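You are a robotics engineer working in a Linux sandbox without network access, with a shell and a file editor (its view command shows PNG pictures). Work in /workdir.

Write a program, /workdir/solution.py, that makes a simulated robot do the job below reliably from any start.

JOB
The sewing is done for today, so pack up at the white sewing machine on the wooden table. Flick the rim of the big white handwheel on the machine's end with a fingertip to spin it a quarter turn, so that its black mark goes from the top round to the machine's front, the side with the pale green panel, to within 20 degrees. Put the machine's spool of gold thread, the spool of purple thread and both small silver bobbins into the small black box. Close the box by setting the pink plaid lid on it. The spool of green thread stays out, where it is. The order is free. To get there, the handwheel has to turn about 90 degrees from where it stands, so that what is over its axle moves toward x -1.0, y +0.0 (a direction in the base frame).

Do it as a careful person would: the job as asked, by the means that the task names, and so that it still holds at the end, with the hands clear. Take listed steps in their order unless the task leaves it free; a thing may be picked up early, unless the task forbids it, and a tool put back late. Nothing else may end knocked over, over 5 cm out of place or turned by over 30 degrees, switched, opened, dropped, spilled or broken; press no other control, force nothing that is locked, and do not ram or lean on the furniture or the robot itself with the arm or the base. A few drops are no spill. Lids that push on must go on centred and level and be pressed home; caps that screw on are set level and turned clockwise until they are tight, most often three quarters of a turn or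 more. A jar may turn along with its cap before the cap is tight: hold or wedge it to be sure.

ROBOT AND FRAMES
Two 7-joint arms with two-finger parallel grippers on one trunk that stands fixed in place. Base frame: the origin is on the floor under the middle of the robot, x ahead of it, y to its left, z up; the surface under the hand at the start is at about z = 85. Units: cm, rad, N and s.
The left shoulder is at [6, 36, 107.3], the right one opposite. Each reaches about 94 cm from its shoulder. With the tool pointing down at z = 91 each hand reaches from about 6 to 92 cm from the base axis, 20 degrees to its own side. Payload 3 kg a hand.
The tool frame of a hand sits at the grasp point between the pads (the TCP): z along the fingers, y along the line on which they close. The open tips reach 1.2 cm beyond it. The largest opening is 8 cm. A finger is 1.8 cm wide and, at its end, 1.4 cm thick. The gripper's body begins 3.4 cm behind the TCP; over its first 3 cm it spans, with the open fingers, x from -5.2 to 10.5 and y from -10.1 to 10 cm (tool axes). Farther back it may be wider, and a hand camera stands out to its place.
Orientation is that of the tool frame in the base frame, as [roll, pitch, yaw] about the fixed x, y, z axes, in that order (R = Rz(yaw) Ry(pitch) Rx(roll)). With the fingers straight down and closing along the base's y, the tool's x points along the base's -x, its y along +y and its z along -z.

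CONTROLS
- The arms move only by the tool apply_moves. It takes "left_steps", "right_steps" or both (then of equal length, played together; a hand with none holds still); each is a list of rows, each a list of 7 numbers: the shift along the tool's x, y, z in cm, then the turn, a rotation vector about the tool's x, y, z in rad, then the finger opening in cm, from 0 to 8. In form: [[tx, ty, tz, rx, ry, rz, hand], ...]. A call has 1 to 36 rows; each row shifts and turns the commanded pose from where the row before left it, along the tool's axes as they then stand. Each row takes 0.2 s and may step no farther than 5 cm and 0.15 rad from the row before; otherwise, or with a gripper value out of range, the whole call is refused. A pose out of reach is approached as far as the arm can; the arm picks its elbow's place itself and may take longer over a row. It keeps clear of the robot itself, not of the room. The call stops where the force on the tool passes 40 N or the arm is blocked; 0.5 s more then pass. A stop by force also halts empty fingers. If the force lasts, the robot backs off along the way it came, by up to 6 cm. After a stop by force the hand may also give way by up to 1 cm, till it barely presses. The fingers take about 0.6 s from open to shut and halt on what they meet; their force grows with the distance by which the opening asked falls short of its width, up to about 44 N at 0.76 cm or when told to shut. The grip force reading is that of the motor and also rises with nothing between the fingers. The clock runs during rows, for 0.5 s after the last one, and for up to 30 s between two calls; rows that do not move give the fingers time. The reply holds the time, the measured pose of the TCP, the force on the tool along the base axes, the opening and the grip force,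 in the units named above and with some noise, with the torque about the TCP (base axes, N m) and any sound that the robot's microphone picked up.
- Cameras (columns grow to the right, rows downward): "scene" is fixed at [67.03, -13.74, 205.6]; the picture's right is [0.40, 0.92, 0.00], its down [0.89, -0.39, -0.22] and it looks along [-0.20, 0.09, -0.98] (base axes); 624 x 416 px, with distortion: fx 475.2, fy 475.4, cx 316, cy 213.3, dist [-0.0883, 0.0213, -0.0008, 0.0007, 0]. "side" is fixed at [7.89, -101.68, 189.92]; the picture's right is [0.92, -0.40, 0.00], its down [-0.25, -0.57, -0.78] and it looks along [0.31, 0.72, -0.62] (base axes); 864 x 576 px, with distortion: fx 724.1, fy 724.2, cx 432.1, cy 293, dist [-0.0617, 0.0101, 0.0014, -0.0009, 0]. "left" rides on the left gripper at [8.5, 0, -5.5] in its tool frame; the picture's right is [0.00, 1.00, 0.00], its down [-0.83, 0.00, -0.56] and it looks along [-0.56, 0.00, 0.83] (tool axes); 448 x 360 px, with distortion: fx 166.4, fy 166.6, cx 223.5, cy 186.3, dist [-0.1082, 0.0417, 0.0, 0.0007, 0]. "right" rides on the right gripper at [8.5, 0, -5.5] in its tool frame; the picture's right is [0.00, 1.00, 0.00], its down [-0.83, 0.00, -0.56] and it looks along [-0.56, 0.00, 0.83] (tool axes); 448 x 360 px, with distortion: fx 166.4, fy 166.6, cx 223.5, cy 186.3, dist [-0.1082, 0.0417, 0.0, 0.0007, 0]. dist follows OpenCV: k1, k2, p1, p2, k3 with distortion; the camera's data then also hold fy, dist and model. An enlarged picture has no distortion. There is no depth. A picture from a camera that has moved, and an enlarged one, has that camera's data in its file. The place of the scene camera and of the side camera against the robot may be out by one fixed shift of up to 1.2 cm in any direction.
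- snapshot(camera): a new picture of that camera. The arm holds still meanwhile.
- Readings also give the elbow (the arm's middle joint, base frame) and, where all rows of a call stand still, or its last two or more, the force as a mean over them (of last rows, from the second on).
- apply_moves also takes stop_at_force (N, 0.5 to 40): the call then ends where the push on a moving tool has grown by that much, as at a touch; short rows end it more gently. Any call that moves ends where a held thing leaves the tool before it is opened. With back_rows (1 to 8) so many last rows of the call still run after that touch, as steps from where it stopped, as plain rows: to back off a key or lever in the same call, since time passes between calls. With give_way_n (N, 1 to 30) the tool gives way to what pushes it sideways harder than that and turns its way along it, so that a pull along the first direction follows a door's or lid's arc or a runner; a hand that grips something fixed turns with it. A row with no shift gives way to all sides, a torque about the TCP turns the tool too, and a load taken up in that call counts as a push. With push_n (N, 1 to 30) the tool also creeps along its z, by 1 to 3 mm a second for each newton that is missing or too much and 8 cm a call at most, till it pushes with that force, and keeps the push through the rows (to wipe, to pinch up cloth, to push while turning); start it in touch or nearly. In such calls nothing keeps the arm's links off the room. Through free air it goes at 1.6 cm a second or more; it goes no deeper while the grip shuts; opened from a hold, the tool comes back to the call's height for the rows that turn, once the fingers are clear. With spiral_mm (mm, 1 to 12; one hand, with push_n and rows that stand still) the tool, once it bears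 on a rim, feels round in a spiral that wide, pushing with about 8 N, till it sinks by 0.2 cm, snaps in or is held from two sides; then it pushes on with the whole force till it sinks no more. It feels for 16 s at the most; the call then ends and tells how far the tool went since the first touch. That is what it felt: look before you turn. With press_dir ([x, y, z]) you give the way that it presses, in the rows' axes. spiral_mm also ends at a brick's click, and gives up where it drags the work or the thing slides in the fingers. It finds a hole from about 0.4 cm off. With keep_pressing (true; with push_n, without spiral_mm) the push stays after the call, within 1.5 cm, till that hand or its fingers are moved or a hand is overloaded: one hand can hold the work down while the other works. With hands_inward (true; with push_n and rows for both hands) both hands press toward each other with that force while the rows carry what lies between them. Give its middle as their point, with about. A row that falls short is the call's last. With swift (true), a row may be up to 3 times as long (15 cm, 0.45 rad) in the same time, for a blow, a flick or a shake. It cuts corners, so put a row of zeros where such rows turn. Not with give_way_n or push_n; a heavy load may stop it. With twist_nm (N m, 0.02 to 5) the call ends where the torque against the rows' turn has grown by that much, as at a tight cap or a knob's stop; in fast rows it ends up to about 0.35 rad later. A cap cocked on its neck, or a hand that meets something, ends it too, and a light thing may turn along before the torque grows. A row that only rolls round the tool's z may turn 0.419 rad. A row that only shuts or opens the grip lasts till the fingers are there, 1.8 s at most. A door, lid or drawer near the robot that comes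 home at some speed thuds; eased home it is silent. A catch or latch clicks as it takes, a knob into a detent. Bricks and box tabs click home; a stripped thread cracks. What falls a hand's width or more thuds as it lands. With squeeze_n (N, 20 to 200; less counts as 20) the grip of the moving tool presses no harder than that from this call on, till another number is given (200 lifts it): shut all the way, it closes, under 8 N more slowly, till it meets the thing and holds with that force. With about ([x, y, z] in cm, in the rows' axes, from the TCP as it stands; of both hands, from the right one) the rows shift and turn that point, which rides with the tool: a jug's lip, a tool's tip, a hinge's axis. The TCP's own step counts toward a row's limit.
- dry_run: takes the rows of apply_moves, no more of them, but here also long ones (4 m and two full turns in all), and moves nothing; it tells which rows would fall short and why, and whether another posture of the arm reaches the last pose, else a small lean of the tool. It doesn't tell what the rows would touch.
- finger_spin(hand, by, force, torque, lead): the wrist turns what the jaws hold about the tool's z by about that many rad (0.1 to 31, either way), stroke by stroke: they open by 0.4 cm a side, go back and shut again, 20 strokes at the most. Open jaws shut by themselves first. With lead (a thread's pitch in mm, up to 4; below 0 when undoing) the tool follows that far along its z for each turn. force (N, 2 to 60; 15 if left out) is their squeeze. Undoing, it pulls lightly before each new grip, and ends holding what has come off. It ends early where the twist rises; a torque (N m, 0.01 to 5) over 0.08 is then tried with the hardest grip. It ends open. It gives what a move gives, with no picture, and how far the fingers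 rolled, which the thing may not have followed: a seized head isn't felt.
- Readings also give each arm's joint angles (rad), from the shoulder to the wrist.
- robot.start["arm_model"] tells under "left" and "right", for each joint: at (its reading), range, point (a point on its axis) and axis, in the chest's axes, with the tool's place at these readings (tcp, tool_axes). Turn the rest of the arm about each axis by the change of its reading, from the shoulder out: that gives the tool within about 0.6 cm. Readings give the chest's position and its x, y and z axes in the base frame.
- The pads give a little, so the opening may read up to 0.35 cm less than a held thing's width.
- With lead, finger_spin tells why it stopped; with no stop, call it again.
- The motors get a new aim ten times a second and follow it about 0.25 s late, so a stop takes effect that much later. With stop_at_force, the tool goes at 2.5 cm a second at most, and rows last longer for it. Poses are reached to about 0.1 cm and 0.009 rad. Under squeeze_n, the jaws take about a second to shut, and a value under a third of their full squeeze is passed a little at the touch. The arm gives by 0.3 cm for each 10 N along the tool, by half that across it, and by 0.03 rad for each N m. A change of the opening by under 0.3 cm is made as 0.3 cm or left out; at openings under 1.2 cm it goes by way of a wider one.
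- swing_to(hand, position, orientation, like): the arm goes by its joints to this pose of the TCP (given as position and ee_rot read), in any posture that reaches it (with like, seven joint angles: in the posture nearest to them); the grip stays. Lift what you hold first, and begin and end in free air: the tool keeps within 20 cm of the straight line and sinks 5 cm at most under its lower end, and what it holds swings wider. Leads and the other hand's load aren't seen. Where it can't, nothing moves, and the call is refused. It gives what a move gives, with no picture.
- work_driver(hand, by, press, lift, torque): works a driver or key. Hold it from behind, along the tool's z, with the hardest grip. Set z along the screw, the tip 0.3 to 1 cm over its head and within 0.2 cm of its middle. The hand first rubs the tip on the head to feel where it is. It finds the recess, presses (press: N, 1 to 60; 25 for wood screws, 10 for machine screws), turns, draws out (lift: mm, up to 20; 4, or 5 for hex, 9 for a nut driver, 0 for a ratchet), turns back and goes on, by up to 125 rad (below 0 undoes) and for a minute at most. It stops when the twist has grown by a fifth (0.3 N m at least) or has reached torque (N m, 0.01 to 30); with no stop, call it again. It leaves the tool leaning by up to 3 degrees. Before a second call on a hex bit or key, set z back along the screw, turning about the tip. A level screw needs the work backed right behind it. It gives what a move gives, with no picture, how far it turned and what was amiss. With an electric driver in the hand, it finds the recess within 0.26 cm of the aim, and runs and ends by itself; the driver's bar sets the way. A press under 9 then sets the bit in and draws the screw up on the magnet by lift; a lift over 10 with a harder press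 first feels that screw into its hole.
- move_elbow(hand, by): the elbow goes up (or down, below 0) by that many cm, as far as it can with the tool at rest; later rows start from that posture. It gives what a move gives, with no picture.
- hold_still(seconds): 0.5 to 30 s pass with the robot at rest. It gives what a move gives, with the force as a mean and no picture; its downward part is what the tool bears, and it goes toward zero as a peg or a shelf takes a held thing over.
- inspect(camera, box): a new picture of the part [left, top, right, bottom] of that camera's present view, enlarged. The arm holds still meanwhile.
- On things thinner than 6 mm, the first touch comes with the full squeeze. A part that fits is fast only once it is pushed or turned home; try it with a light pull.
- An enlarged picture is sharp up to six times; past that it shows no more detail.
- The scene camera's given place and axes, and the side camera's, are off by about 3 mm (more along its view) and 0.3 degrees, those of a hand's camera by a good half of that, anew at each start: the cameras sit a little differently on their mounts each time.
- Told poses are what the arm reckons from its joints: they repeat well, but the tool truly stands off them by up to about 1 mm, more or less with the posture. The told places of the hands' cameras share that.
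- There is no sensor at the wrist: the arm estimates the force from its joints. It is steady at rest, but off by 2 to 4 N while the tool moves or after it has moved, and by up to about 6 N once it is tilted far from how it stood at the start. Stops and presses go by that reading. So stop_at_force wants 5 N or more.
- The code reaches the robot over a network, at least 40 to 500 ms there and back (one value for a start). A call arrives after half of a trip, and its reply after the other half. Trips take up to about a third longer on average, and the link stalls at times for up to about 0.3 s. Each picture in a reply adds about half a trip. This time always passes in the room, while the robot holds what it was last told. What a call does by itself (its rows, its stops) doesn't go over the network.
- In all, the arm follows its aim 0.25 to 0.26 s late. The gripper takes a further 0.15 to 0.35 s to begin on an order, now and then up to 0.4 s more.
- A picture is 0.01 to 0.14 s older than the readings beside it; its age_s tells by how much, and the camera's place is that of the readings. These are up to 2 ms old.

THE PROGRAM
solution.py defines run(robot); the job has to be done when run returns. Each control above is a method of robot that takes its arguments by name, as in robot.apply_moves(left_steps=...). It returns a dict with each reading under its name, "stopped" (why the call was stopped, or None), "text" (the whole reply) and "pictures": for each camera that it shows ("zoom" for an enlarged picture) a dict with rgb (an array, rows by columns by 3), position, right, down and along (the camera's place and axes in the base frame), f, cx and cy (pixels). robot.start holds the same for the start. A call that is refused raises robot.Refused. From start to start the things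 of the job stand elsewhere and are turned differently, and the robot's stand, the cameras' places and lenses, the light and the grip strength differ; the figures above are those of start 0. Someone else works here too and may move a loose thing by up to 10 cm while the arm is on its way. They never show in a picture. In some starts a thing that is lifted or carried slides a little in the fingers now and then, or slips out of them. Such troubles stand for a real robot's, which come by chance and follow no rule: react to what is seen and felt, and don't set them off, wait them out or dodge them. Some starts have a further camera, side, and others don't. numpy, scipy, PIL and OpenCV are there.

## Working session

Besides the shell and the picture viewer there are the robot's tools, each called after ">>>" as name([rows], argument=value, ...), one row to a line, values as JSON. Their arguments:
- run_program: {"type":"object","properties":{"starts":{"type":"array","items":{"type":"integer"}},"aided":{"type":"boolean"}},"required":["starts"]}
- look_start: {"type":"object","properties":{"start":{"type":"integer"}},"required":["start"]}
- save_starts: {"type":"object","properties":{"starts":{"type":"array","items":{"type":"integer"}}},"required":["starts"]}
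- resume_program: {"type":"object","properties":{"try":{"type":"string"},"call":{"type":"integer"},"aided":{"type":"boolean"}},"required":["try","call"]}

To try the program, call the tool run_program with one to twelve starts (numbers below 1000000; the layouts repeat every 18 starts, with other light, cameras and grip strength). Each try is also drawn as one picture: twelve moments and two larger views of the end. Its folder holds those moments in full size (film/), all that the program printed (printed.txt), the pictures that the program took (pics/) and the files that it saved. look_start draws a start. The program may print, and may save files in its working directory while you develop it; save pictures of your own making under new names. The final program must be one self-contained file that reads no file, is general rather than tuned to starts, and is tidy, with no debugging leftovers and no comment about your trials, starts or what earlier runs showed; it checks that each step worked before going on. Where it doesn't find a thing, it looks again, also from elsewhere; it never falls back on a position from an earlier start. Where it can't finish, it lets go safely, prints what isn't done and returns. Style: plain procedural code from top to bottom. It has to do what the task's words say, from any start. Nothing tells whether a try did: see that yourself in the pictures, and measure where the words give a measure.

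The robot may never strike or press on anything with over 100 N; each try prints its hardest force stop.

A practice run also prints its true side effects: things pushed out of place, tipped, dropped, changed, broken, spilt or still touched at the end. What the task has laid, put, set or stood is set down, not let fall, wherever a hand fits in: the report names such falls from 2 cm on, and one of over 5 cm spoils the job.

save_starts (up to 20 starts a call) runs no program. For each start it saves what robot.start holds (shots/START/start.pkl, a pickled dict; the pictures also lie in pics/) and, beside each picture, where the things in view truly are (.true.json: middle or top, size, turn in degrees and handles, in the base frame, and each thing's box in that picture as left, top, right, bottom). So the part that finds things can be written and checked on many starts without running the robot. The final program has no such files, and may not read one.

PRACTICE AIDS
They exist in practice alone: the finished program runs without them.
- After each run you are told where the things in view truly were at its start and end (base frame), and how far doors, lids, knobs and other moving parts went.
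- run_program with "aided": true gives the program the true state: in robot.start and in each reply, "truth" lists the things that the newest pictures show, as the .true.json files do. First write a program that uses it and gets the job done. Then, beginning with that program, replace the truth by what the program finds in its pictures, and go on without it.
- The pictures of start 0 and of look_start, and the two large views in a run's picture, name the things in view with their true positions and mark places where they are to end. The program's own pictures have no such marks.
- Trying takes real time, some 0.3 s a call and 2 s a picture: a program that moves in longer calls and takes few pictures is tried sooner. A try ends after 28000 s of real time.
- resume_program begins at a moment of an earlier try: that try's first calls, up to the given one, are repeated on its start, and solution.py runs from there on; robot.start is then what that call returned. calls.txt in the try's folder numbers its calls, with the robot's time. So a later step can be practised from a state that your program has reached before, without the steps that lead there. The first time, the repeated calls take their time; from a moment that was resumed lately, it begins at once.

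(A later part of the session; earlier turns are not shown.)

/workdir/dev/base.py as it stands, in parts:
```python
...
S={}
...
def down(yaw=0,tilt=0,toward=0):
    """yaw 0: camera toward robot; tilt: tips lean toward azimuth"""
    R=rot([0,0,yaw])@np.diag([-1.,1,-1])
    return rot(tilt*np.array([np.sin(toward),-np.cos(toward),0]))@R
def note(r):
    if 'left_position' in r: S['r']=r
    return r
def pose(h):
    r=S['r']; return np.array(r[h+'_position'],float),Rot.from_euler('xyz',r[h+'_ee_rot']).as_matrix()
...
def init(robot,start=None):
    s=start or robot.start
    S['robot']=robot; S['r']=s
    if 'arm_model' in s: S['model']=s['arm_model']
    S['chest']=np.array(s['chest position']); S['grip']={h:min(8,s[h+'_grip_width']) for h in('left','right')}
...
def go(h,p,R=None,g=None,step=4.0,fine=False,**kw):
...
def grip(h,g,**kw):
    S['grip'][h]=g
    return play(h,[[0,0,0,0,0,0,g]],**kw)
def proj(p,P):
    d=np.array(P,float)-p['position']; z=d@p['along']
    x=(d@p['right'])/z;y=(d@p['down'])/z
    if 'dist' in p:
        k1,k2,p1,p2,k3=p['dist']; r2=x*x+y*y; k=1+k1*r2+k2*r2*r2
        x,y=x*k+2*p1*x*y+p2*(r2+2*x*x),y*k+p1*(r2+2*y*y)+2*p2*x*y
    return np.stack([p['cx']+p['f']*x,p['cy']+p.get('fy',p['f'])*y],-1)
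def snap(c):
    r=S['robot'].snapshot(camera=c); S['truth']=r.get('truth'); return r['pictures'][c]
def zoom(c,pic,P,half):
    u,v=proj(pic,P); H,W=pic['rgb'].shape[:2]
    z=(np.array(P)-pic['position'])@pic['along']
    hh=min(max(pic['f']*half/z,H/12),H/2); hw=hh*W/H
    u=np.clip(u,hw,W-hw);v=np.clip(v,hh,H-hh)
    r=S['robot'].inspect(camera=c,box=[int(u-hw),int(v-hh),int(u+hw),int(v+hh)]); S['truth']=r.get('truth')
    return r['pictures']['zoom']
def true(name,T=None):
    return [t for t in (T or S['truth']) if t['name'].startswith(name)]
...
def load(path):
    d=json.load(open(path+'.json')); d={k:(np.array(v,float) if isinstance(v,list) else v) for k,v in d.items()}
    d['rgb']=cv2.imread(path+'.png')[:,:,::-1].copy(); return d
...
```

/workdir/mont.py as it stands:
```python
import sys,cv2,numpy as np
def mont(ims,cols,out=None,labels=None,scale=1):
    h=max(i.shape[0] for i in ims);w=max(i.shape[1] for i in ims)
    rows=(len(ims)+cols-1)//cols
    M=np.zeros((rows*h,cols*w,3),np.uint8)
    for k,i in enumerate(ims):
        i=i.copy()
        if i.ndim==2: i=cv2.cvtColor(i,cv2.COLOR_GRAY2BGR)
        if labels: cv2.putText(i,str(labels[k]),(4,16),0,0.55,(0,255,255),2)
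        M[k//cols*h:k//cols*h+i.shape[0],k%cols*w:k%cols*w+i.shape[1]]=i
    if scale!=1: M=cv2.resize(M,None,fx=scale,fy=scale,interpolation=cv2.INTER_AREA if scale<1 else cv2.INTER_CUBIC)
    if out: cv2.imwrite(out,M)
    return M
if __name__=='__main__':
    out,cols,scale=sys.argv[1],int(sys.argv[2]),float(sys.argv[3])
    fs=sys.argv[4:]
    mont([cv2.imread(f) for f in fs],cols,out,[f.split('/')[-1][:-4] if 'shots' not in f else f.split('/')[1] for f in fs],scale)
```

>>> run_program(starts=[0], aided=true)

```text
start 0: the program ran to its end; ended at 130 s after 94 calls; force stops 0; side effects: none; picture: runs/007_start0/film.png
truly, at the start (base frame, cm): handwheel middle [79.0, 1.9, 109.0], turned to -0.0 degrees (shut 0.0, open 360.0); bobbin middle [65.6, 31.3, 85.6], turned 40.0 degrees; black pin box middle [35.5, -3.4, 87.6], turned 7.0 degrees; bobbin middle [51.9, 14.0, 85.6], turned 64.0 degrees; gold topstitching thread middle [81.5, 10.0, 116.6], turned -90.0 degrees; thread spool middle [49.5, -40.4, 87.1], turned 118.0 degrees; plaid box lid middle [42.1, 10.9, 86.2], turned 122.0 degrees
truly, at the end (base frame, cm): handwheel middle [79.0, 1.9, 109.0], turned to -0.0 degrees (shut 0.0, open 360.0); bobbin middle [65.6, 31.3, 85.6], turned 40.0 degrees; black pin box middle [36.0, -3.1, 87.6], turned 7.0 degrees; gold topstitching thread middle [81.5, 10.0, 116.6], turned -90.0 degrees; thread spool middle [49.5, -40.4, 87.1], turned 118.0 degrees; plaid box lid middle [35.9, -1.8, 90.2], turned -173.0 degrees; thread spool middle [45.0, -30.0, 87.1], turned -90.0 degrees; stitch dial middle [68.5, 11.7, 107.2], turned to -40.0 degrees (shut -40.0, open 40.0); sewing machine power key middle [69.3, 14.5, 92.5],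 slid to -0.0 (shut 0.0, open 0.2); felt pressing board middle [75.0, -17.0, 85.8], turned -90.0 degrees; linen square middle [75.3, -17.3, 86.7], its own corners [[60.5, -2.8, 86.7], [60.1, -29.0, 87.4], [88.4, -30.5, 86.7], [89.1, -4.4, 87.1]], 100% lying open
truly, parts that move: handwheel turns from 0 (shut) to 360 (open) degrees: -0 at the start, -0 to -0 on the way, -0 at the end; stitch dial turns from -40 (shut) to 40 (open) degrees: -40 at the start, -40 to -40 on the way, -40 at the end; sewing machine power key slides from 0 (shut) to 2 (open) mm: -0 at the start, -0 to -0 on the way, -0 at the end; presser foot lever turns from 0 (shut) to 45 (open) degrees: 0 at the start, 0 to 0 on the way, 0 at the end; presser foot slides from 0 (shut) to 10 (open) mm: 0 at the start, 0 to 0 on the way, 0 at the end
.0 0 [36.2 -3.3 87.6]
depth 1.2 free travel 2.72 7.0 0 [35.4 -3.4 87.6]
depth 2.0 free travel 2.57 6.0 0 [35.8 -3.3 87.6]
depth 3.0 free travel 1.94 7.0 0 [35.3 -3.4 87.6]
depth 4.2 free travel 1.67 7.0 0 [36.1 -3.2 87.6]
depth 0.8 free travel 1.78 7.0 0 [36.2 -4.  87.6]
depth 4.2 free travel 1.67 7.0 0 [36.  -3.1 87.6]
bobbin left t 82.0 p [51.94, 13.98, 86.34] rot [3.138, 0.003, 3.14] F [-0.5, 0.7, 1.0] w 1.95 gf 17.2 q [0.377, 0.244, 0.068, 2.368, -0.04, 0.529, 0.476] el [20.3, 29.7, 136.01] None
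(array([52. , 14. , 95.3]), 64.0, 0)
[{'name': 'bobbin', 'centre': [65.6, 31.3, 85.6], 'size': [2.0, 2.0, 1.2], 'yaw': 40.0, 'tilt': 0, 'foot_top_z': [85.0, 86.2]}, {'name': 'black pin box', 'centre': [36.0, -3.1, 87.6], 'size': [8.8, 6.0, 5.2], 'yaw': 7.0, 'tilt': 0, 'foot_top_z': [85.0, 90.2]}, {'name': 'bobbin', 'centre': [36.0, -3.1, 86.4], 'size': [2.0, 2.0, 1.2], 'yaw': -19.0, 'tilt': 0, 'foot_top_z': [85.8, 87.0]}]
open left t 93.3 p [36.06, -3.13, 87.15] rot [-3.138, 0.002, 1.691] F [-0.1, -0.3, 1.6] w 2.37 gf 0.1 q [0.599, 0.197, 0.305, 2.423, -0.108, 0.532, -0.459] el [16.1, 26.1, 136.7] None
[{'name': 'bobbin', 'centre': [65.6, 31.3, 85.6], 'size': [2.0, 2.0, 1.2], 'yaw': 40.0, 'tilt': 0, 'foot_top_z': [85.0, 86.2]}, {'name': 'black pin box', 'centre': [36.0, -3.1, 87.6], 'size': [8.8, 6.0, 5.2], 'yaw': 7.0, 'tilt': 0, 'foot_top_z': [85.0, 90.2]}, {'name': 'bobbin', 'centre': [36.1, -3.1, 86.0], 'size': [2.0, 2.0, 1.2], 'yaw': -19.0, 'tilt': 0, 'foot_top_z': [85.4, 86.6]}]
lid left t 106.7 p [42.16, 10.87, 86.83] rot [3.14, -0.002, 2.131] F [-0.5, 0.3, 4.1] w 4.67 gf 14.2 q [0.4, 0.079, 0.202, 2.599, -0.038, 0.468, -0.374] el [15.12, 30.39, 138.21] None
(array([42. , 11. , 97.3]), 122.0, 0)
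(array([35.9, -3.1, 92.4]), -173.0, 0) (array([36. , -3.1, 87.6]), 7.0, 0)
STOP left stopped in row 5 (left hand): the force on the tool changed by as much as was asked; the commanded pose now lies on the row's line, as far along as the tool got
seat left t 118.7 p [36.05, -3.08, 92.01] rot [-3.142, 0.004, -3.02] F [-1.1, 0.1, 2.5] w 4.46 gf 19.6 q [0.412, 0.086, 0.501, 2.414, -0.072, 0.653, 1.091] el [13.52, 28.4, 138.2] stopped in row 5 (left hand): the force on the tool changed by as much as was asked; the commanded pose now lies on the row's line, as far along as the tool got
(array([36. , -3.1, 91.4]), -173.0, 0) (array([36. , -3.1, 87.6]), 7.0, 0)
rel 0.92
rel 0.01
rel 0.81
rel 0.00
(array([35.9, -1.8, 90.2]), -173.0, 21) (array([36. , -3.1, 87.6]), 7.0, 0)
```

```bash
cd /workdir; cut -c1-330 runs/007_start0/printed.txt | head -14; cat > sheet.py <<'E'
import cv2,glob,sys
from mont import mont
run=sys.argv[1]; sel=sys.argv[2:]
fs=[f for f in sorted(glob.glob(f'runs/{run}*/pics/*.png')) if (not sel and '000_' not in f) or f.split('/')[-1][:3] in sel]
ims=[cv2.imread(f) for f in fs]
ims=[cv2.resize(i,(448,int(448*i.shape[0]/i.shape[1])),interpolation=cv2.INTER_AREA) for i in ims]
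mont(ims,min(4,len(ims)),'v/a.png',[f.split('/')[-1][:-4] for f in fs])
E
python3 sheet.py 007
```

```text
depth 0.5 free travel 2.76 7.0 0 [36.2 -3.3 87.6]
depth 1.2 free travel 2.72 7.0 0 [35.4 -3.4 87.6]
depth 2.0 free travel 2.57 6.0 0 [35.8 -3.3 87.6]
depth 3.0 free travel 1.94 7.0 0 [35.3 -3.4 87.6]
depth 4.2 free travel 1.67 7.0 0 [36.1 -3.2 87.6]
depth 0.8 free travel 1.78 7.0 0 [36.2 -4.  87.6]
depth 4.2 free travel 1.67 7.0 0 [36.  -3.1 87.6]
bobbin left t 82.0 p [51.94, 13.98, 86.34] rot [3.138, 0.003, 3.14] F [-0.5, 0.7, 1.0] w 1.95 gf 17.2 q [0.377, 0.244, 0.068, 2.368, -0.04, 0.529, 0.476] el [20.3, 29.7, 136.01] None
(array([52. , 14. , 95.3]), 64.0, 0)
[{'name': 'bobbin', 'centre': [65.6, 31.3, 85.6], 'size': [2.0, 2.0, 1.2], 'yaw': 40.0, 'tilt': 0, 'foot_top_z': [85.0, 86.2]}, {'name': 'black pin box', 'centre': [36.0, -3.1, 87.6], 'size': [8.8, 6.0, 5.2], 'yaw': 7.0, 'tilt': 0, 'foot_top_z': [85.0, 90.2]}, {'name': 'bobbin', 'centre': [36.0, -3.1, 86.4], 'size': [2.0, 2.0, 1
open left t 93.3 p [36.06, -3.13, 87.15] rot [-3.138, 0.002, 1.691] F [-0.1, -0.3, 1.6] w 2.37 gf 0.1 q [0.599, 0.197, 0.305, 2.423, -0.108, 0.532, -0.459] el [16.1, 26.1, 136.7] None
[{'name': 'bobbin', 'centre': [65.6, 31.3, 85.6], 'size': [2.0, 2.0, 1.2], 'yaw': 40.0, 'tilt': 0, 'foot_top_z': [85.0, 86.2]}, {'name': 'black pin box', 'centre': [36.0, -3.1, 87.6], 'size': [8.8, 6.0, 5.2], 'yaw': 7.0, 'tilt': 0, 'foot_top_z': [85.0, 90.2]}, {'name': 'bobbin', 'centre': [36.1, -3.1, 86.0], 'size': [2.0, 2.0, 1
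lid left t 106.7 p [42.16, 10.87, 86.83] rot [3.14, -0.002, 2.131] F [-0.5, 0.3, 4.1] w 4.67 gf 14.2 q [0.4, 0.079, 0.202, 2.599, -0.038, 0.468, -0.374] el [15.12, 30.39, 138.21] None
(array([42. , 11. , 97.3]), 122.0, 0)
```

View /workdir/v/a.png

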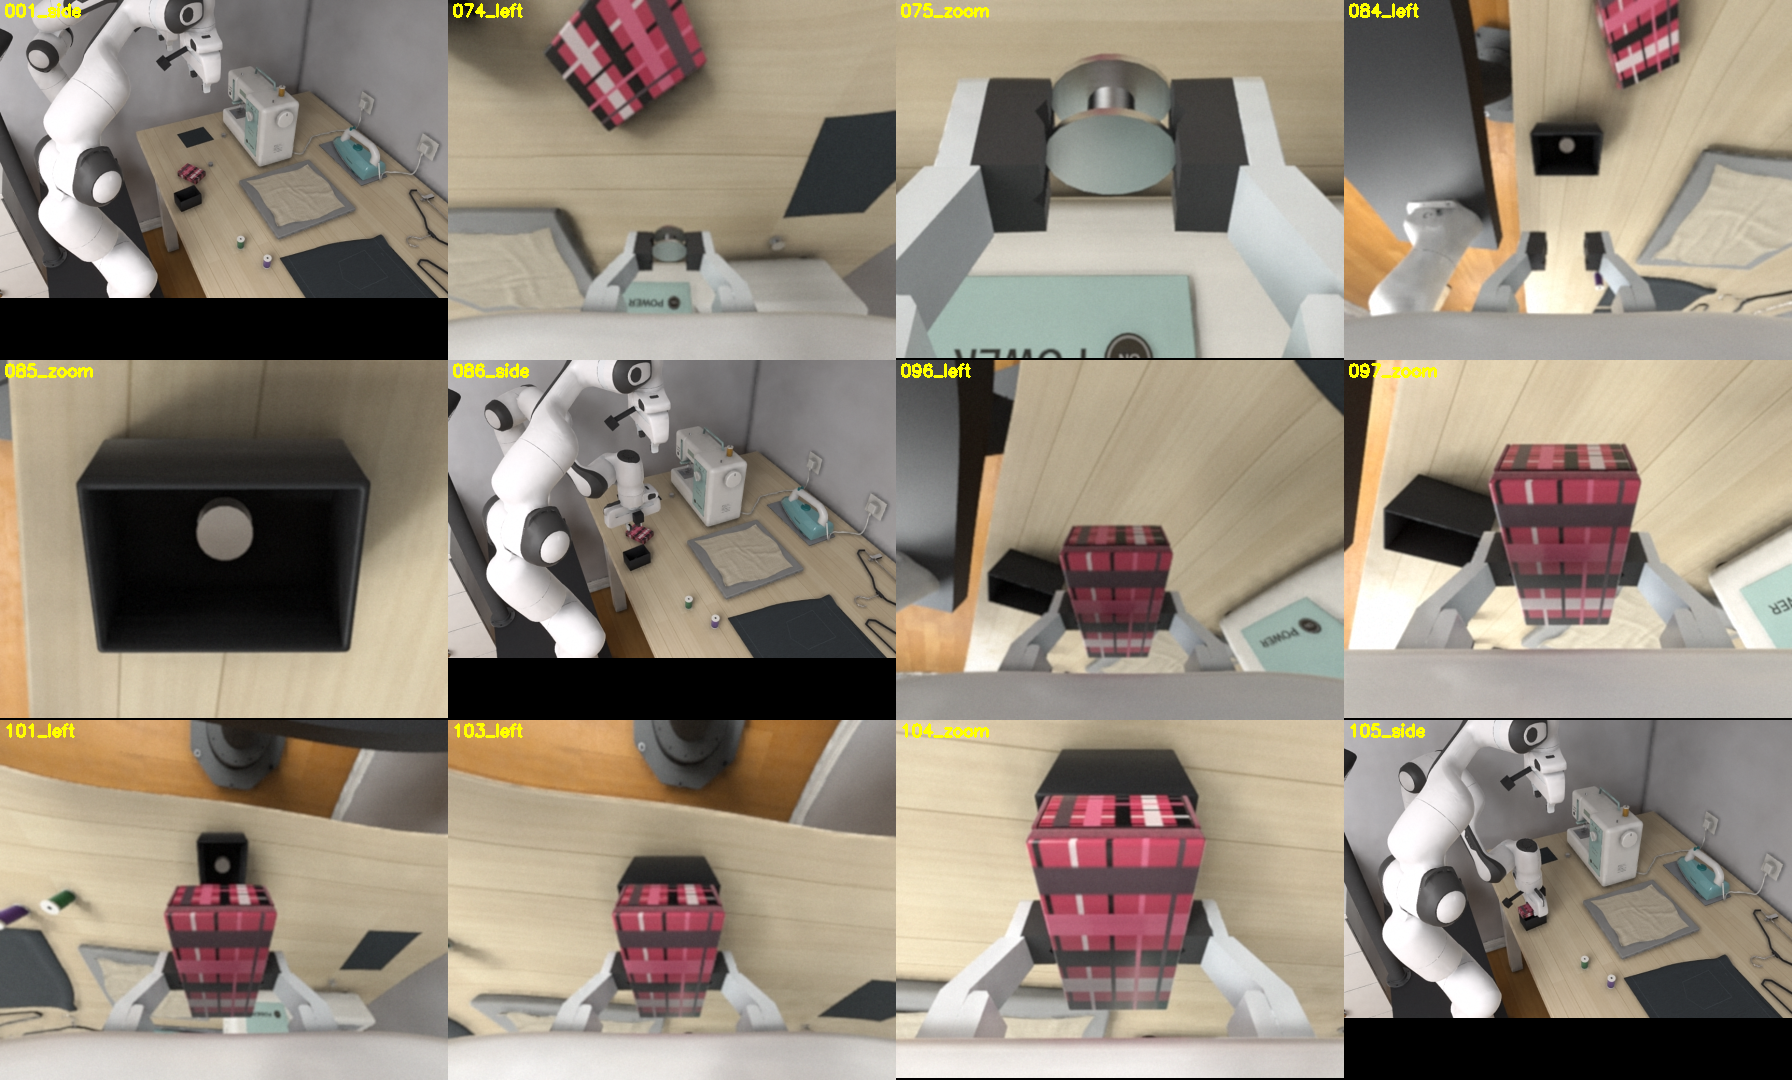

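```bash
cd /workdir; cat > dev/t3.py <<'E'
exec(open('dev/base.py').read())
from mont import mont
ims=[]
for s,c in [(3,'side'),(14,'side'),(13,'scene'),(14,'left')]:
    p=pickle.load(open(f'shots/{s}/start.pkl','rb'))['pictures'][c]
    W=np.array([t for t in json.load(open(f'shots/{s}/pics/000_scene.true.json'))['things'] if t['name']=='handwheel'][0]['centre'])
    im=p['rgb'][:,:,::-1].copy(); k=864/im.shape[1]; im=cv2.resize(im,None,fx=k,fy=k,interpolation=cv2.INTER_CUBIC)[:576]
    def line(a,b,col):
        P=np.linspace(a,b,30); P=P[(P-p['position'])@p['along']>10]
        cv2.polylines(im,[(proj(p,P)*k).astype(np.int32)],False,col,1,cv2.LINE_AA)
    for y,col in((45,(0,0,255)),(50,(0,255,0)),(55,(255,0,0))):
        line([0,W[1]+y,0],[W[0]+40,W[1]+y,0],col); line([W[0]+40,W[1]+y,85],[W[0]+40,W[1]+y,130],col)
    line([W[0]-50,W[1]+45,85],[W[0]+40,W[1]+45,85],(255,0,255));line([W[0]-50,W[1]+45,85],[W[0]-50,W[1]-60,85],(255,0,255))
    ims.append(im)
mont(ims,2,'v/a.png')
E
PYTHONPATH=. python3 dev/t3.py
```

```text
Traceback (most recent call last):
  File "/workdir/dev/t3.py", line 1, in <module>
    exec(open('dev/base.py').read())
    ~~~~^^^^^^^^^^^^^^^^^^^^^^^^^^^^
  File "<string>", line 1, in <module>
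ModuleNotFoundError: No module named 'cv2'
```

View /workdir/v/a.png

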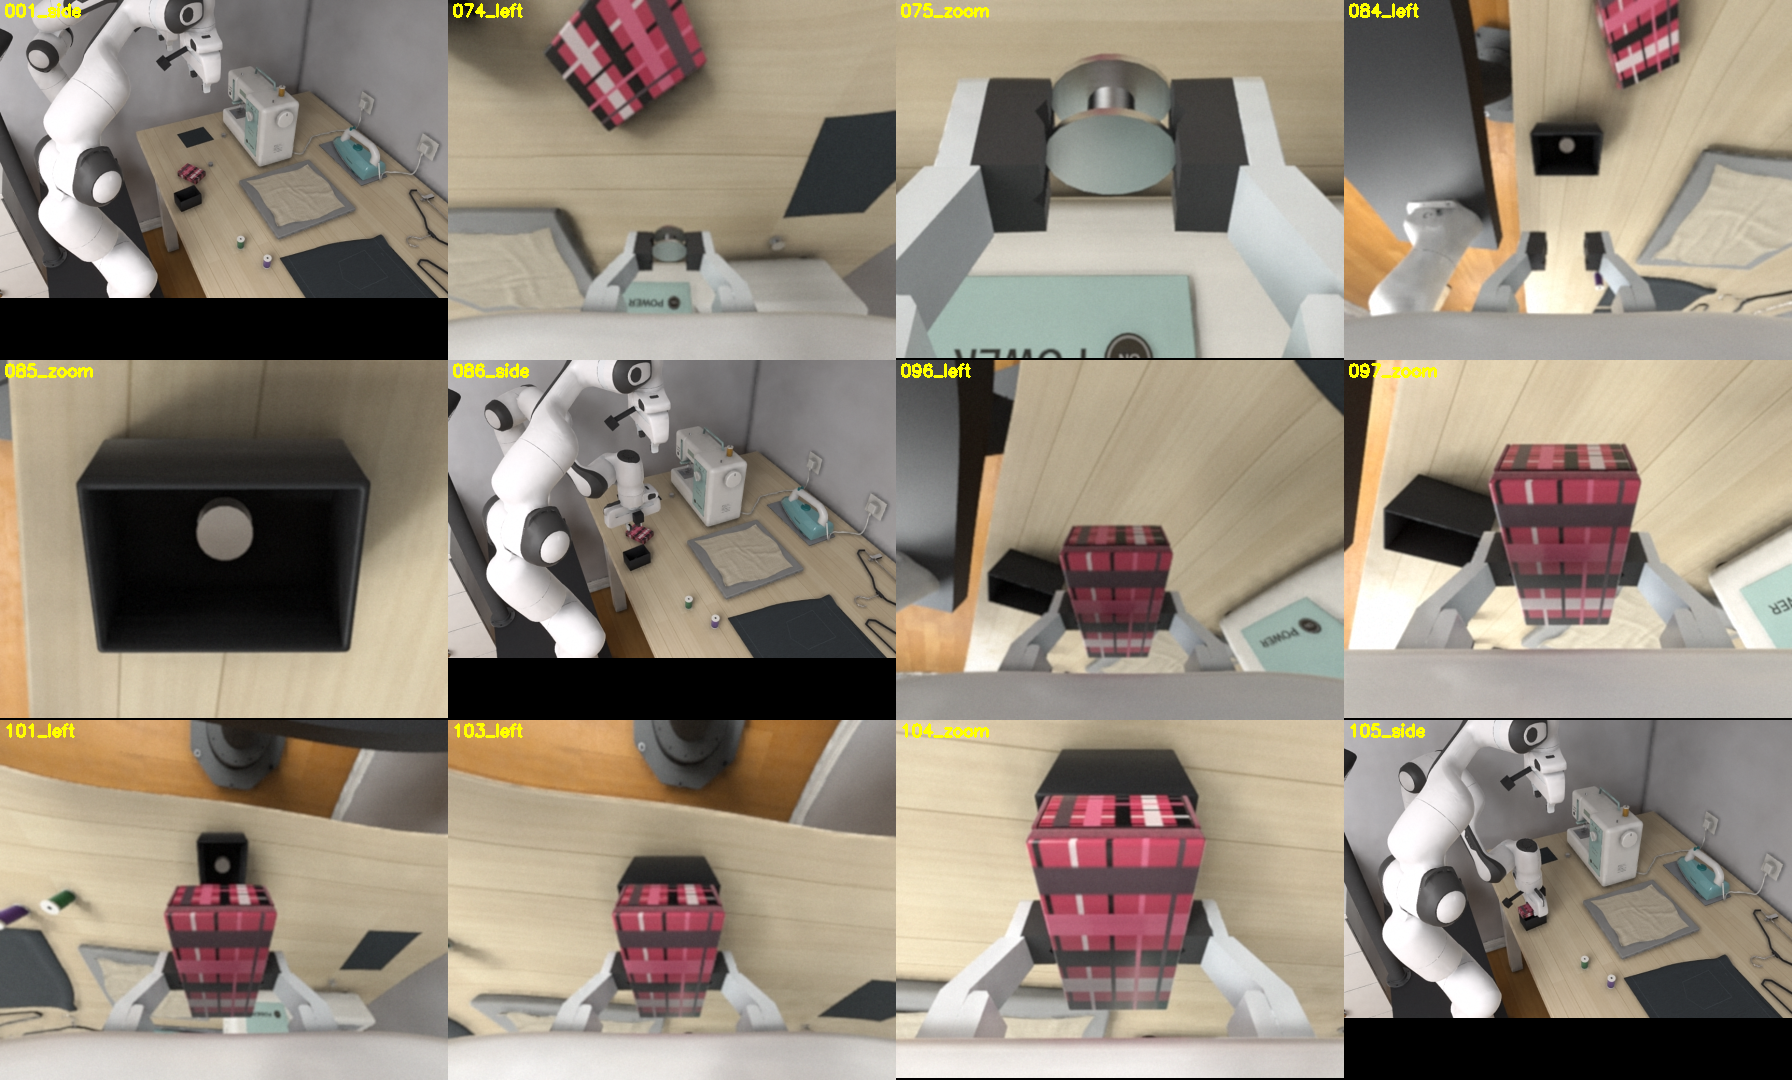

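```bash
cd /workdir; rm v/a.png; cp mont.py dev/; python3 dev/t3.py && python3 -c "
import cv2; i=cv2.imread('v/a.png'); cv2.imwrite('v/a.png',cv2.resize(i,None,fx=.8,fy=.8,interpolation=cv2.INTER_AREA))"
```

```text
(no output)
```

View /workdir/v/a.png

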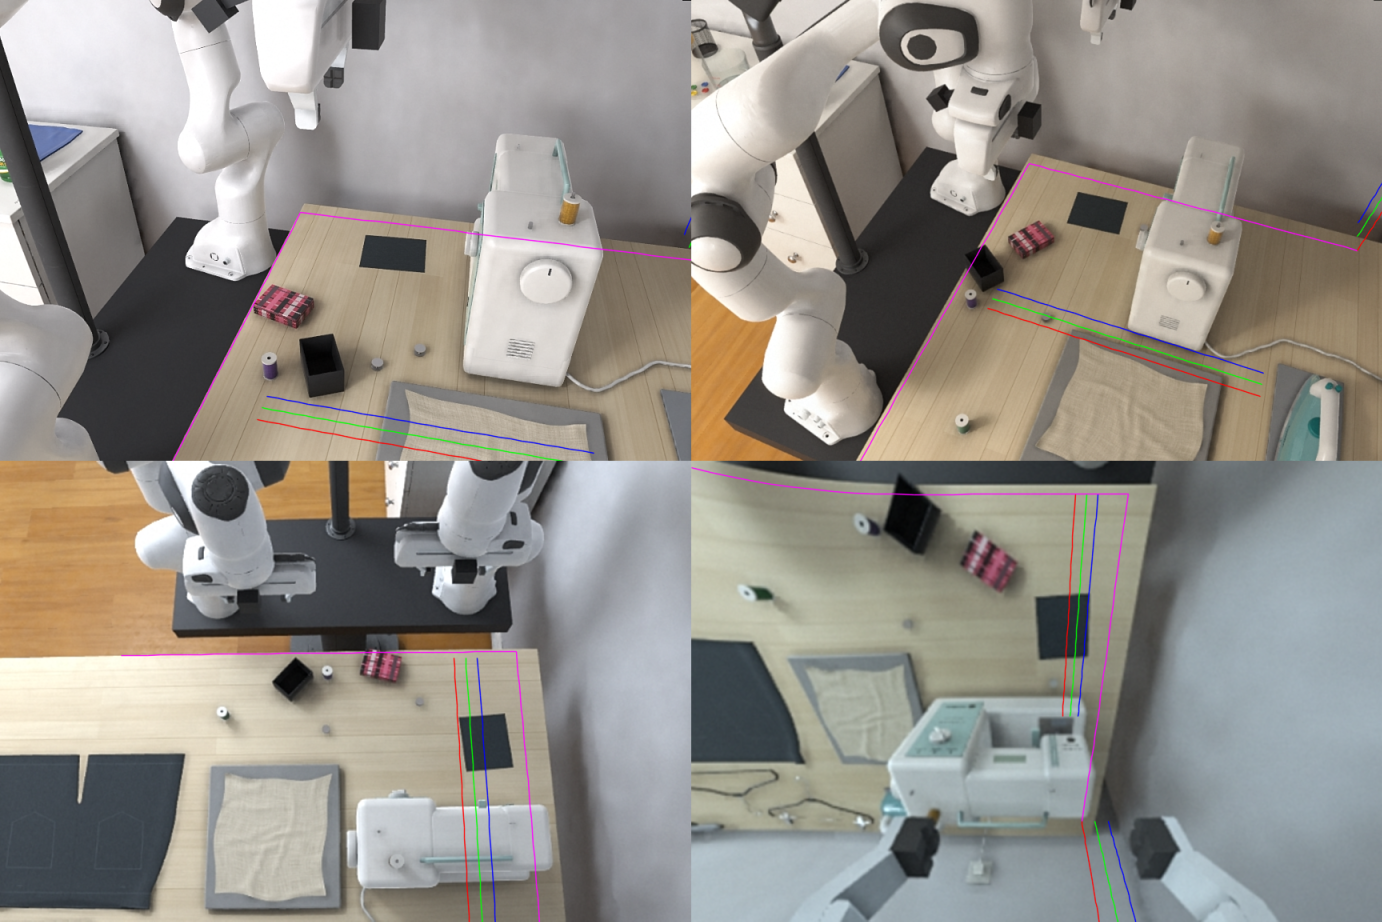

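```bash
cd /workdir; cat > dev/e3.py <<'E'
def run(robot):
    init(robot); T=robot.start['truth']; D=np.radians; h='left'
    def th(n,i=0):
        t=true(n,S['r']['truth'])[i]; return np.array(t['centre']),t['yaw'],t['tilt']
    def st(tag):
        r=S['r']; print(tag,'tcp',r[h+'_position'],'F',r[h+'_ft_force'][2],'w',r[h+'_grip_width'],r[h+'_finger_force'],'lid',*th('plaid'),'box',*th('black'))
    snap('side'); note(robot.hold_still(seconds=0.5))
    B,a,_=th('black'); u=np.array([np.cos(D(a)),np.sin(D(a)),0]); v=np.array([-u[1],u[0],0]); Z=np.array([0,0,1.]); B[2]=0
    L,al,_=th('plaid'); L[2]=0; RL=down(D(al-180))
    go(h,L+Z*96,RL,g=8,fine=True); go(h,L+Z*87.2,RL,fine=True); grip(h,6.6); st('grip'); go(h,L+Z*96,RL); st('lifted')
    R=down(D(a))
    go(h,B+Z*96,R); go(h,B+Z*93,R,fine=True); st('over')
    go(h,B+Z*91,R,step=0.3,stop_at_force=6); st('down')
    for dirn in (u,v):
      for s in (1,-1):
        go(h,pose(h)[0]+dirn*s*0.8,R,step=0.2); st('rel %.2f'%((th('plaid')[0]-th('black')[0])@dirn))
    go(h,pose(h)[0]*[1,1,0]+Z*89.5,R,step=0.3,stop_at_force=8); st('down')
    grip(h,8); st('open')
    for g in (6.7,6.4,6.0,5.4):
        B,a,_=th('black'); B[2]=0; R=down(D(a)); L=th('plaid')[0]
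        go(h,L+Z*1.0,R,fine=True); grip(h,g); st('grip %.1f'%g)
        go(h,L+Z*5,R); st('lifted')
        B,a,_=th('black'); B[2]=0
        go(h,B+Z*93,R,fine=True); st('over')
        go(h,B+Z*90.2,R,step=0.3,stop_at_force=6); st('down'); grip(h,8); st('open')
    go(h,B+Z*100,R); p=snap(h); zoom(h,p,B+Z*88,7)
E
cat dev/base.py dev/e3.py > solution.py
```

```text
(no output)
```

>>> run_program(starts=[0], aided=true)

```text
start 0: the program ran to its end; ended at 72 s after 49 calls; force stops 0; side effects: none; picture: runs/008_start0/film.png
truly, at the start (base frame, cm): handwheel middle [79.0, 1.9, 109.0], turned to -0.0 degrees (shut 0.0, open 360.0); bobbin middle [65.6, 31.3, 85.6], turned 40.0 degrees; black pin box middle [35.5, -3.4, 87.6], turned 7.0 degrees; bobbin middle [51.9, 14.0, 85.6], turned 64.0 degrees; gold topstitching thread middle [81.5, 10.0, 116.6], turned -90.0 degrees; thread spool middle [49.5, -40.4, 87.1], turned 118.0 degrees; plaid box lid middle [42.1, 10.9, 86.2], turned 122.0 degrees
truly, at the end (base frame, cm): handwheel middle [79.0, 1.9, 109.0], turned to -0.0 degrees (shut 0.0, open 360.0); bobbin middle [65.6, 31.3, 85.6], turned 40.0 degrees; black pin box middle [35.6, -3.6, 87.6], turned 8.0 degrees; bobbin middle [51.9, 14.0, 85.6], turned 64.0 degrees; gold topstitching thread middle [81.5, 10.0, 116.6], turned -90.0 degrees; thread spool middle [49.5, -40.4, 87.1], turned 118.0 degrees; plaid box lid middle [35.6, -3.6, 89.6], turned -172.0 degrees; thread spool middle [45.0, -30.0, 87.1], turned -90.0 degrees; stitch dial middle [68.5, 11.7, 107.2], turned to -40.0 degrees (shut -40.0, open 40.0); sewing machine power key middle [69.3, 14.5, 92.5], slid to -0.0 (shut 0.0, open 0.2); felt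 pressing board middle [75.0, -17.0, 85.8], turned -90.0 degrees; linen square middle [75.3, -17.3, 86.7], its own corners [[60.5, -2.8, 86.7], [60.1, -29.0, 87.4], [88.4, -30.5, 86.7], [89.1, -4.4, 87.1]], 100% lying open
truly, parts that move: handwheel turns from 0 (shut) to 360 (open) degrees: -0 at the start, -0 to -0 on the way, -0 at the end; sewing machine power key slides from 0 (shut) to 2 (open) mm: -0 at the start, -0 to -0 on the way, -0 at the end; stitch dial turns from -40 (shut) to 40 (open) degrees: -40 at the start, -40 to -40 on the way, -40 at the end; presser foot lever turns from 0 (shut) to 45 (open) degrees: 0 at the start, 0 to 0 on the way, 0 at the end; presser foot slides from 0 (shut) to 10 (open) mm: 0 at the start, 0 to 0 on the way, 0 at the end
4.5] F 0.3 w 6.7 0.7 lid [35.6 -3.5 93.5] -172.0 0 box [35.6 -3.5 87.6] 7.0 0
over tcp [35.57, -3.48, 93.04] F 1.1 w 6.74 1.4 lid [35.5 -3.5 91.9] -173.0 0 box [35.6 -3.5 87.6] 7.0 0
down tcp [35.47, -3.53, 90.22] F 1.4 w 6.7 0.7 lid [35.5 -3.5 89.6] -173.0 0 box [35.6 -3.5 87.6] 7.0 0
open tcp [35.57, -3.57, 90.2] F 0.6 w 8.0 0.0 lid [35.6 -3.6 89.6] -173.0 0 box [35.6 -3.5 87.6] 7.0 0
grip 6.4 tcp [35.59, -3.56, 90.57] F 0.0 w 6.54 6.6 lid [35.6 -3.6 89.6] -173.0 0 box [35.6 -3.6 87.6] 7.0 0
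lifted tcp [35.59, -3.53, 94.63] F -3.3 w 6.54 7.0 lid [35.6 -3.5 93.7] -172.0 1 box [35.6 -3.6 91.7] 8.0 1
over tcp [35.61, -3.64, 93.01] F 0.9 w 6.56 6.9 lid [35.6 -3.6 92. ] -172.0 0 box [35.7 -3.6 90. ] 8.0 0
STOP left stopped in row 10 (left hand): the force on the tool changed by as much as was asked; the commanded pose now lies on the row's line, as far along as the tool got
down tcp [35.62, -3.65, 90.58] F 0.6 w 6.54 6.7 lid [35.6 -3.6 89.6] -173.0 0 box [35.7 -3.6 87.6] 7.0 0
open tcp [35.62, -3.65, 90.58] F 0.4 w 7.95 0.0 lid [35.6 -3.6 89.6] -173.0 0 box [35.7 -3.6 87.6] 7.0 0
grip 6.0 tcp [35.66, -3.54, 90.68] F 2.3 w 6.5 26.0 lid [35.6 -3.6 89.6] -173.0 0 box [35.7 -3.6 87.6] 7.0 0
lifted tcp [35.64, -3.65, 94.49] F -0.8 w 6.5 25.9 lid [35.6 -3.7 93.4] -172.0 0 box [35.6 -3.6 91.4] 8.0 0
over tcp [35.68, -3.6, 93.0] F 0.2 w 6.5 26.2 lid [35.7 -3.6 91.9] -172.0 0 box [35.7 -3.6 89.9] 8.0 0
STOP left stopped in row 10 (left hand): the force on the tool changed by as much as was asked; the commanded pose now lies on the row's line, as far along as the tool got
down tcp [35.6, -3.66, 90.67] F 3.2 w 6.5 25.9 lid [35.6 -3.6 89.6] -172.0 0 box [35.6 -3.6 87.6] 8.0 0
open tcp [35.6, -3.66, 90.67] F 3.1 w 7.98 0.1 lid [35.6 -3.6 89.6] -172.0 0 box [35.6 -3.6 87.6] 8.0 0
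grip 5.4 tcp [35.57, -3.66, 90.53] F -0.3 w 6.43 44.0 lid [35.6 -3.7 89.6] -172.0 0 box [35.6 -3.6 87.6] 8.0 0
lifted tcp [35.59, -3.55, 94.64] F -0.8 w 6.43 43.3 lid [35.6 -3.6 93.7] -172.0 1 box [35.6 -3.6 91.7] 8.0 1
over tcp [35.72, -3.69, 92.95] F 1.4 w 6.43 44.2 lid [35.7 -3.7 92. ] -172.0 0 box [35.8 -3.7 90. ] 8.0 0
STOP left stopped in row 10 (left hand): the force on the tool changed by as much as was asked; the commanded pose now lies on the row's line, as far along as the tool got
down tcp [35.6, -3.62, 90.55] F 0.9 w 6.43 44.1 lid [35.6 -3.6 89.6] -172.0 0 box [35.6 -3.6 87.6] 8.0 0
open tcp [35.6, -3.62, 90.55] F 0.8 w 8.0 0.1 lid [35.6 -3.6 89.6] -172.0 0 box [35.6 -3.6 87.6] 8.0 0
```

```bash
cd /workdir; cut -c1-150 runs/008_start0/printed.txt | head -20
```

```text
grip tcp [42.14, 10.92, 87.18] F 1.8 w 6.66 2.5 lid [42.1 10.9 86.2] 122.0 0 box [35.5 -3.4 87.6] 7.0 0
lifted tcp [42.06, 10.91, 96.05] F 0.2 w 6.64 2.1 lid [42.  10.9 95. ] 122.0 0 box [35.5 -3.4 87.6] 7.0 0
over tcp [35.46, -3.42, 93.0] F -0.1 w 6.69 4.0 lid [35.5 -3.4 91.8] -173.0 0 box [35.5 -3.4 87.6] 7.0 0
down tcp [35.52, -3.46, 90.95] F 1.9 w 6.62 1.2 lid [35.5 -3.5 89.7] -173.0 0 box [35.5 -3.4 87.6] 7.0 0
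rel 0.10 tcp [36.33, -3.34, 90.96] F -0.4 w 6.62 1.0 lid [36.3 -3.4 89.7] -173.0 0 box [36.2 -3.4 87.6] 7.0 0
rel -0.10 tcp [35.53, -3.43, 90.99] F 0.5 w 6.62 1.7 lid [35.5 -3.4 89.8] -173.0 0 box [35.6 -3.4 87.6] 7.0 0
rel 0.10 tcp [35.51, -2.64, 90.99] F 2.9 w 6.62 1.9 lid [35.5 -2.6 89.7] -173.0 0 box [35.5 -2.7 87.6] 7.0 0
rel 0.01 tcp [35.56, -3.43, 90.96] F 0.5 w 6.64 2.0 lid [35.5 -3.4 89.7] -173.0 0 box [35.6 -3.4 87.6] 7.0 0
STOP left stopped in row 3 (left hand): the force on the tool changed by as much as was asked; the commanded pose now lies on the row's line, as far a
down tcp [35.59, -3.47, 90.81] F 1.6 w 6.69 4.0 lid [35.6 -3.5 89.8] -173.0 0 box [35.6 -3.4 87.6] 7.0 0
open tcp [35.58, -3.47, 90.82] F 1.9 w 7.98 0.1 lid [35.6 -3.5 89.6] -173.0 0 box [35.6 -3.4 87.6] 7.0 0
grip 6.7 tcp [35.61, -3.5, 90.63] F 1.7 w 6.7 1.2 lid [35.6 -3.5 89.6] -173.0 0 box [35.6 -3.5 87.6] 7.0 0
lifted tcp [35.66, -3.47, 94.5] F 0.3 w 6.7 0.7 lid [35.6 -3.5 93.5] -172.0 0 box [35.6 -3.5 87.6] 7.0 0
over tcp [35.57, -3.48, 93.04] F 1.1 w 6.74 1.4 lid [35.5 -3.5 91.9] -173.0 0 box [35.6 -3.5 87.6] 7.0 0
down tcp [35.47, -3.53, 90.22] F 1.4 w 6.7 0.7 lid [35.5 -3.5 89.6] -173.0 0 box [35.6 -3.5 87.6] 7.0 0
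open tcp [35.57, -3.57, 90.2] F 0.6 w 8.0 0.0 lid [35.6 -3.6 89.6] -173.0 0 box [35.6 -3.5 87.6] 7.0 0
grip 6.4 tcp [35.59, -3.56, 90.57] F 0.0 w 6.54 6.6 lid [35.6 -3.6 89.6] -173.0 0 box [35.6 -3.6 87.6] 7.0 0
lifted tcp [35.59, -3.53, 94.63] F -3.3 w 6.54 7.0 lid [35.6 -3.5 93.7] -172.0 1 box [35.6 -3.6 91.7] 8.0 1
over tcp [35.61, -3.64, 93.01] F 0.9 w 6.56 6.9 lid [35.6 -3.6 92. ] -172.0 0 box [35.7 -3.6 90. ] 8.0 0
STOP left stopped in row 10 (left hand): the force on the tool changed by as much as was asked; the commanded pose now lies on the row's line, as far 
```

```bash
cd /workdir; cat > dev/e4.py <<'E'
def run(robot):
    init(robot); h='left'; np.set_printoptions(precision=3,suppress=True,linewidth=200)
    p,R=pose(h); R0=down(0)
    def do(d,n,**kw):
        nonlocal p
        d=np.array(d,float); r=note(robot.apply_moves(left_steps=[[*(R.T@d/n),0,0,0,8]]*n,**kw)); p=p+d
        print(d,n,'err',pose(h)[0]-p,Rot.from_matrix(pose(h)[1]@R.T).as_rotvec(),r['time'],r['left_ft_force']); return r
    r=do([0,-16,-40],12); print(r['text'])
    for i in range(4): do([0,0,0],1)
    for i in range(2): do([0,0,0],5)
    for i in range(3):
        note(robot.hold_still(seconds=1)); print('hold',pose(h)[0]-p)
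    for i in range(3):
        do([0,0,-3],2); do([0,0,3],2)
    for i in range(3):
        do([0,0,-3],10); do([0,0,3],10)
    for d in ([.05,0,0],[.05,0,0],[0,.05,0],[0,.05,0],[8,0,0],[-8,0,0],[0,8,0],[0,-8,0]): do(d,2)
E
cat dev/base.py dev/e4.py > solution.py
```

```text
(no output)
```

>>> run_program(starts=[0])

```text
start 0: the program ran to its end; ended at 52 s after 30 calls; force stops 0; side effects: none; picture: runs/009_start0/film.png
truly, at the start (base frame, cm): handwheel middle [79.0, 1.9, 109.0], turned to -0.0 degrees (shut 0.0, open 360.0); bobbin middle [65.6, 31.3, 85.6], turned 40.0 degrees; black pin box middle [35.5, -3.4, 87.6], turned 7.0 degrees; bobbin middle [51.9, 14.0, 85.6], turned 64.0 degrees; gold topstitching thread middle [81.5, 10.0, 116.6], turned -90.0 degrees; thread spool middle [49.5, -40.4, 87.1], turned 118.0 degrees; plaid box lid middle [42.1, 10.9, 86.2], turned 122.0 degrees
truly, at the end (base frame, cm): handwheel middle [79.0, 1.9, 109.0], turned to -0.0 degrees (shut 0.0, open 360.0); bobbin middle [65.6, 31.3, 85.6], turned 40.0 degrees; black pin box middle [35.5, -3.4, 87.6], turned 7.0 degrees; bobbin middle [51.9, 14.0, 85.6], turned 64.0 degrees; gold topstitching thread middle [81.5, 10.0, 116.6], turned -90.0 degrees; thread spool middle [49.5, -40.4, 87.1], turned 118.0 degrees; plaid box lid middle [42.1, 10.9, 86.2], turned 122.0 degrees; stitch dial middle [68.5, 11.7, 107.2], turned to -40.0 degrees (shut -40.0, open 40.0); thread spool middle [45.0, -30.0, 87.1], turned -90.0 degrees; sewing machine power key middle [69.3, 14.5, 92.5], slid to -0.0 (shut 0.0, open 0.2); denim offcut middle [53.0, 36.0, 85.1], its own corners [[45.6, 41.5, 85.1], [46.4, 29.5, 85.1], [60.4, 30.5,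 85.1], [59.6, 42.5, 85.1]], 100% lying open; felt pressing board middle [75.0, -17.0, 85.8], turned -90.0 degrees; linen square middle [75.3, -17.3, 86.7], its own corners [[60.5, -2.8, 86.7], [60.1, -29.0, 87.4], [88.4, -30.5, 86.7], [89.1, -4.4, 87.1]], 100% lying open; sewing machine middle [77.9, 22.4, 102.2], turned -90.0 degrees
truly, parts that move: handwheel turns from 0 (shut) to 360 (open) degrees: -0 at the start, -0 to -0 on the way, -0 at the end; stitch dial turns from -40 (shut) to 40 (open) degrees: -40 at the start, -40 to -40 on the way, -40 at the end; sewing machine power key slides from 0 (shut) to 2 (open) mm: -0 at the start, -0 to -0 on the way, -0 at the end; presser foot lever turns from 0 (shut) to 45 (open) degrees: 0 at the start, 0 to 0 on the way, 0 at the end
 139.71]
right_position: [37.75, -16.04, 143.28]
right_ee_rot: [3.141, 0.0, 3.142]
right_ft_force: [-0.3, -1.0, -1.8]
right_torque: [0.1, -0.01, -0.13]
right_grip_width: 8.0
right_finger_force: 0.0
right_joint angles: [0.347, -0.332, 0.145, 1.449, 0.052, 2.021, 0.508]
right_elbow: [3.19, -35.79, 139.8]
left joints allow a turn about the tool's z of: [4.363, -1.92]
chest position: [0.02, -0.01, 107.28]
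chest axes: [[1.0, -0.0001, -0.0001], [0.0001, 1.0, 0.0001], [0.0001, -0.0001, 1.0]]
[0. 0. 0.] 1 err [0.02 0.05 0.05] [0. 0. 0.] 4.4 [-0.8, 1.4, 0.9]
[0. 0. 0.] 1 err [0.02 0.05 0.05] [0. 0. 0.] 5.5 [-0.7, 1.3, 0.8]
[0. 0. 0.] 1 err [0.02 0.05 0.05] [0. 0. 0.] 6.5 [-0.7, 1.4, 0.9]
[0. 0. 0.] 1 err [0.02 0.05 0.05] [0. 0. 0.] 7.5 [-0.8, 1.4, 0.9]
[0. 0. 0.] 5 err [0.02 0.05 0.05] [0. 0. 0.] 9.4 [-0.8, 1.3, 0.9]
[0. 0. 0.] 5 err [0.02 0.05 0.05] [0. 0. 0.] 11.3 [-0.7, 1.4, 0.9]
hold [0.02 0.05 0.05]
hold [0.02 0.05 0.05]
hold [0.02 0.05 0.05]
[ 0.  0. -3.] 2 err [0.05 0.04 0.04] [0. 0. 0.] 18.1 [0.0, -1.3, -0.2]
[0. 0. 3.] 2 err [ 0.   -0.    0.08] [-0.    -0.002 -0.   ] 19.3 [0.7, 1.4, 0.5]
[ 0.  0. -3.] 2 err [ 0.04 -0.01  0.05] [0. 0. 0.] 20.6 [-0.6, 1.0, 0.9]
[0. 0. 3.] 2 err [ 0.07 -0.01  0.04] [-0.    -0.002 -0.   ] 21.8 [0.8, 0.7, 1.8]
[ 0.  0. -3.] 2 err [0.06 0.01 0.06] [0. 0. 0.] 23.2 [-0.2, -0.2, 0.1]
[0. 0. 3.] 2 err [0.01 0.01 0.02] [-0.    -0.002 -0.   ] 24.5 [-1.6, 0.8, -0.4]
[ 0.  0. -3.] 10 err [ 0.07 -0.01  0.07] [0. 0. 0.] 27.4 [-0.6, 0.1, 0.5]
[0. 0. 3.] 10 err [0.04 0.02 0.  ] [-0.    -0.002 -0.   ] 30.3 [-1.4, 0.7, 0.1]
[ 0.  0. -3.] 10 err [ 0.07 -0.01  0.01] [0. 0. 0.] 33.2 [-0.5, 0.5, 1.4]
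[0. 0. 3.] 10 err [ 0.05 -0.01  0.07] [-0.    -0.002 -0.   ] 36.0 [-1.1, -0.6, -0.3]
[ 0.  0. -3.] 10 err [ 0.07 -0.01  0.04] [0. 0. 0.] 38.9 [-0.7, -0.2, 2.6]
[0. 0. 3.] 10 err [0.01 0.05 0.05] [-0.    -0.002 -0.   ] 41.7 [0.5, 1.9, 0.9]
[0.05 0.   0.  ] 2 err [-0.04  0.05  0.03] [0. 0. 0.] 43.0 [0.6, 1.8, 0.8]
[0.05 0.   0.  ] 2 err [ 0.03 -0.    0.01] [0. 0. 0.] 44.2 [-1.1, 0.4, 1.2]
[0.   0.05 0.  ] 2 err [ 0.03 -0.05  0.02] [0. 0. 0.] 45.4 [-1.1, 0.4, 1.0]
[0.   0.05 0.  ] 2 err [0.07 0.01 0.03] [0. 0. 0.] 46.7 [-0.3, 0.3, 1.1]
[8. 0. 0.] 2 err [0.08 0.01 0.04] [0.    0.002 0.   ] 47.9 [-1.1, 0.3, 0.8]
[-8.  0.  0.] 2 err [0.   0.04 0.01] [-0.    -0.002 -0.   ] 49.3 [-0.9, 0.3, 2.7]
[0. 8. 0.] 2 err [ 0.03 -0.02  0.04] [-0.003  0.    -0.001] 50.5 [-0.7, -0.5, 2.8]
[ 0. -8.  0.] 2 err [0.02 0.04 0.09] [ 0.004 -0.     0.   ] 51.8 [-1.3, 1.7, 0.7]
```

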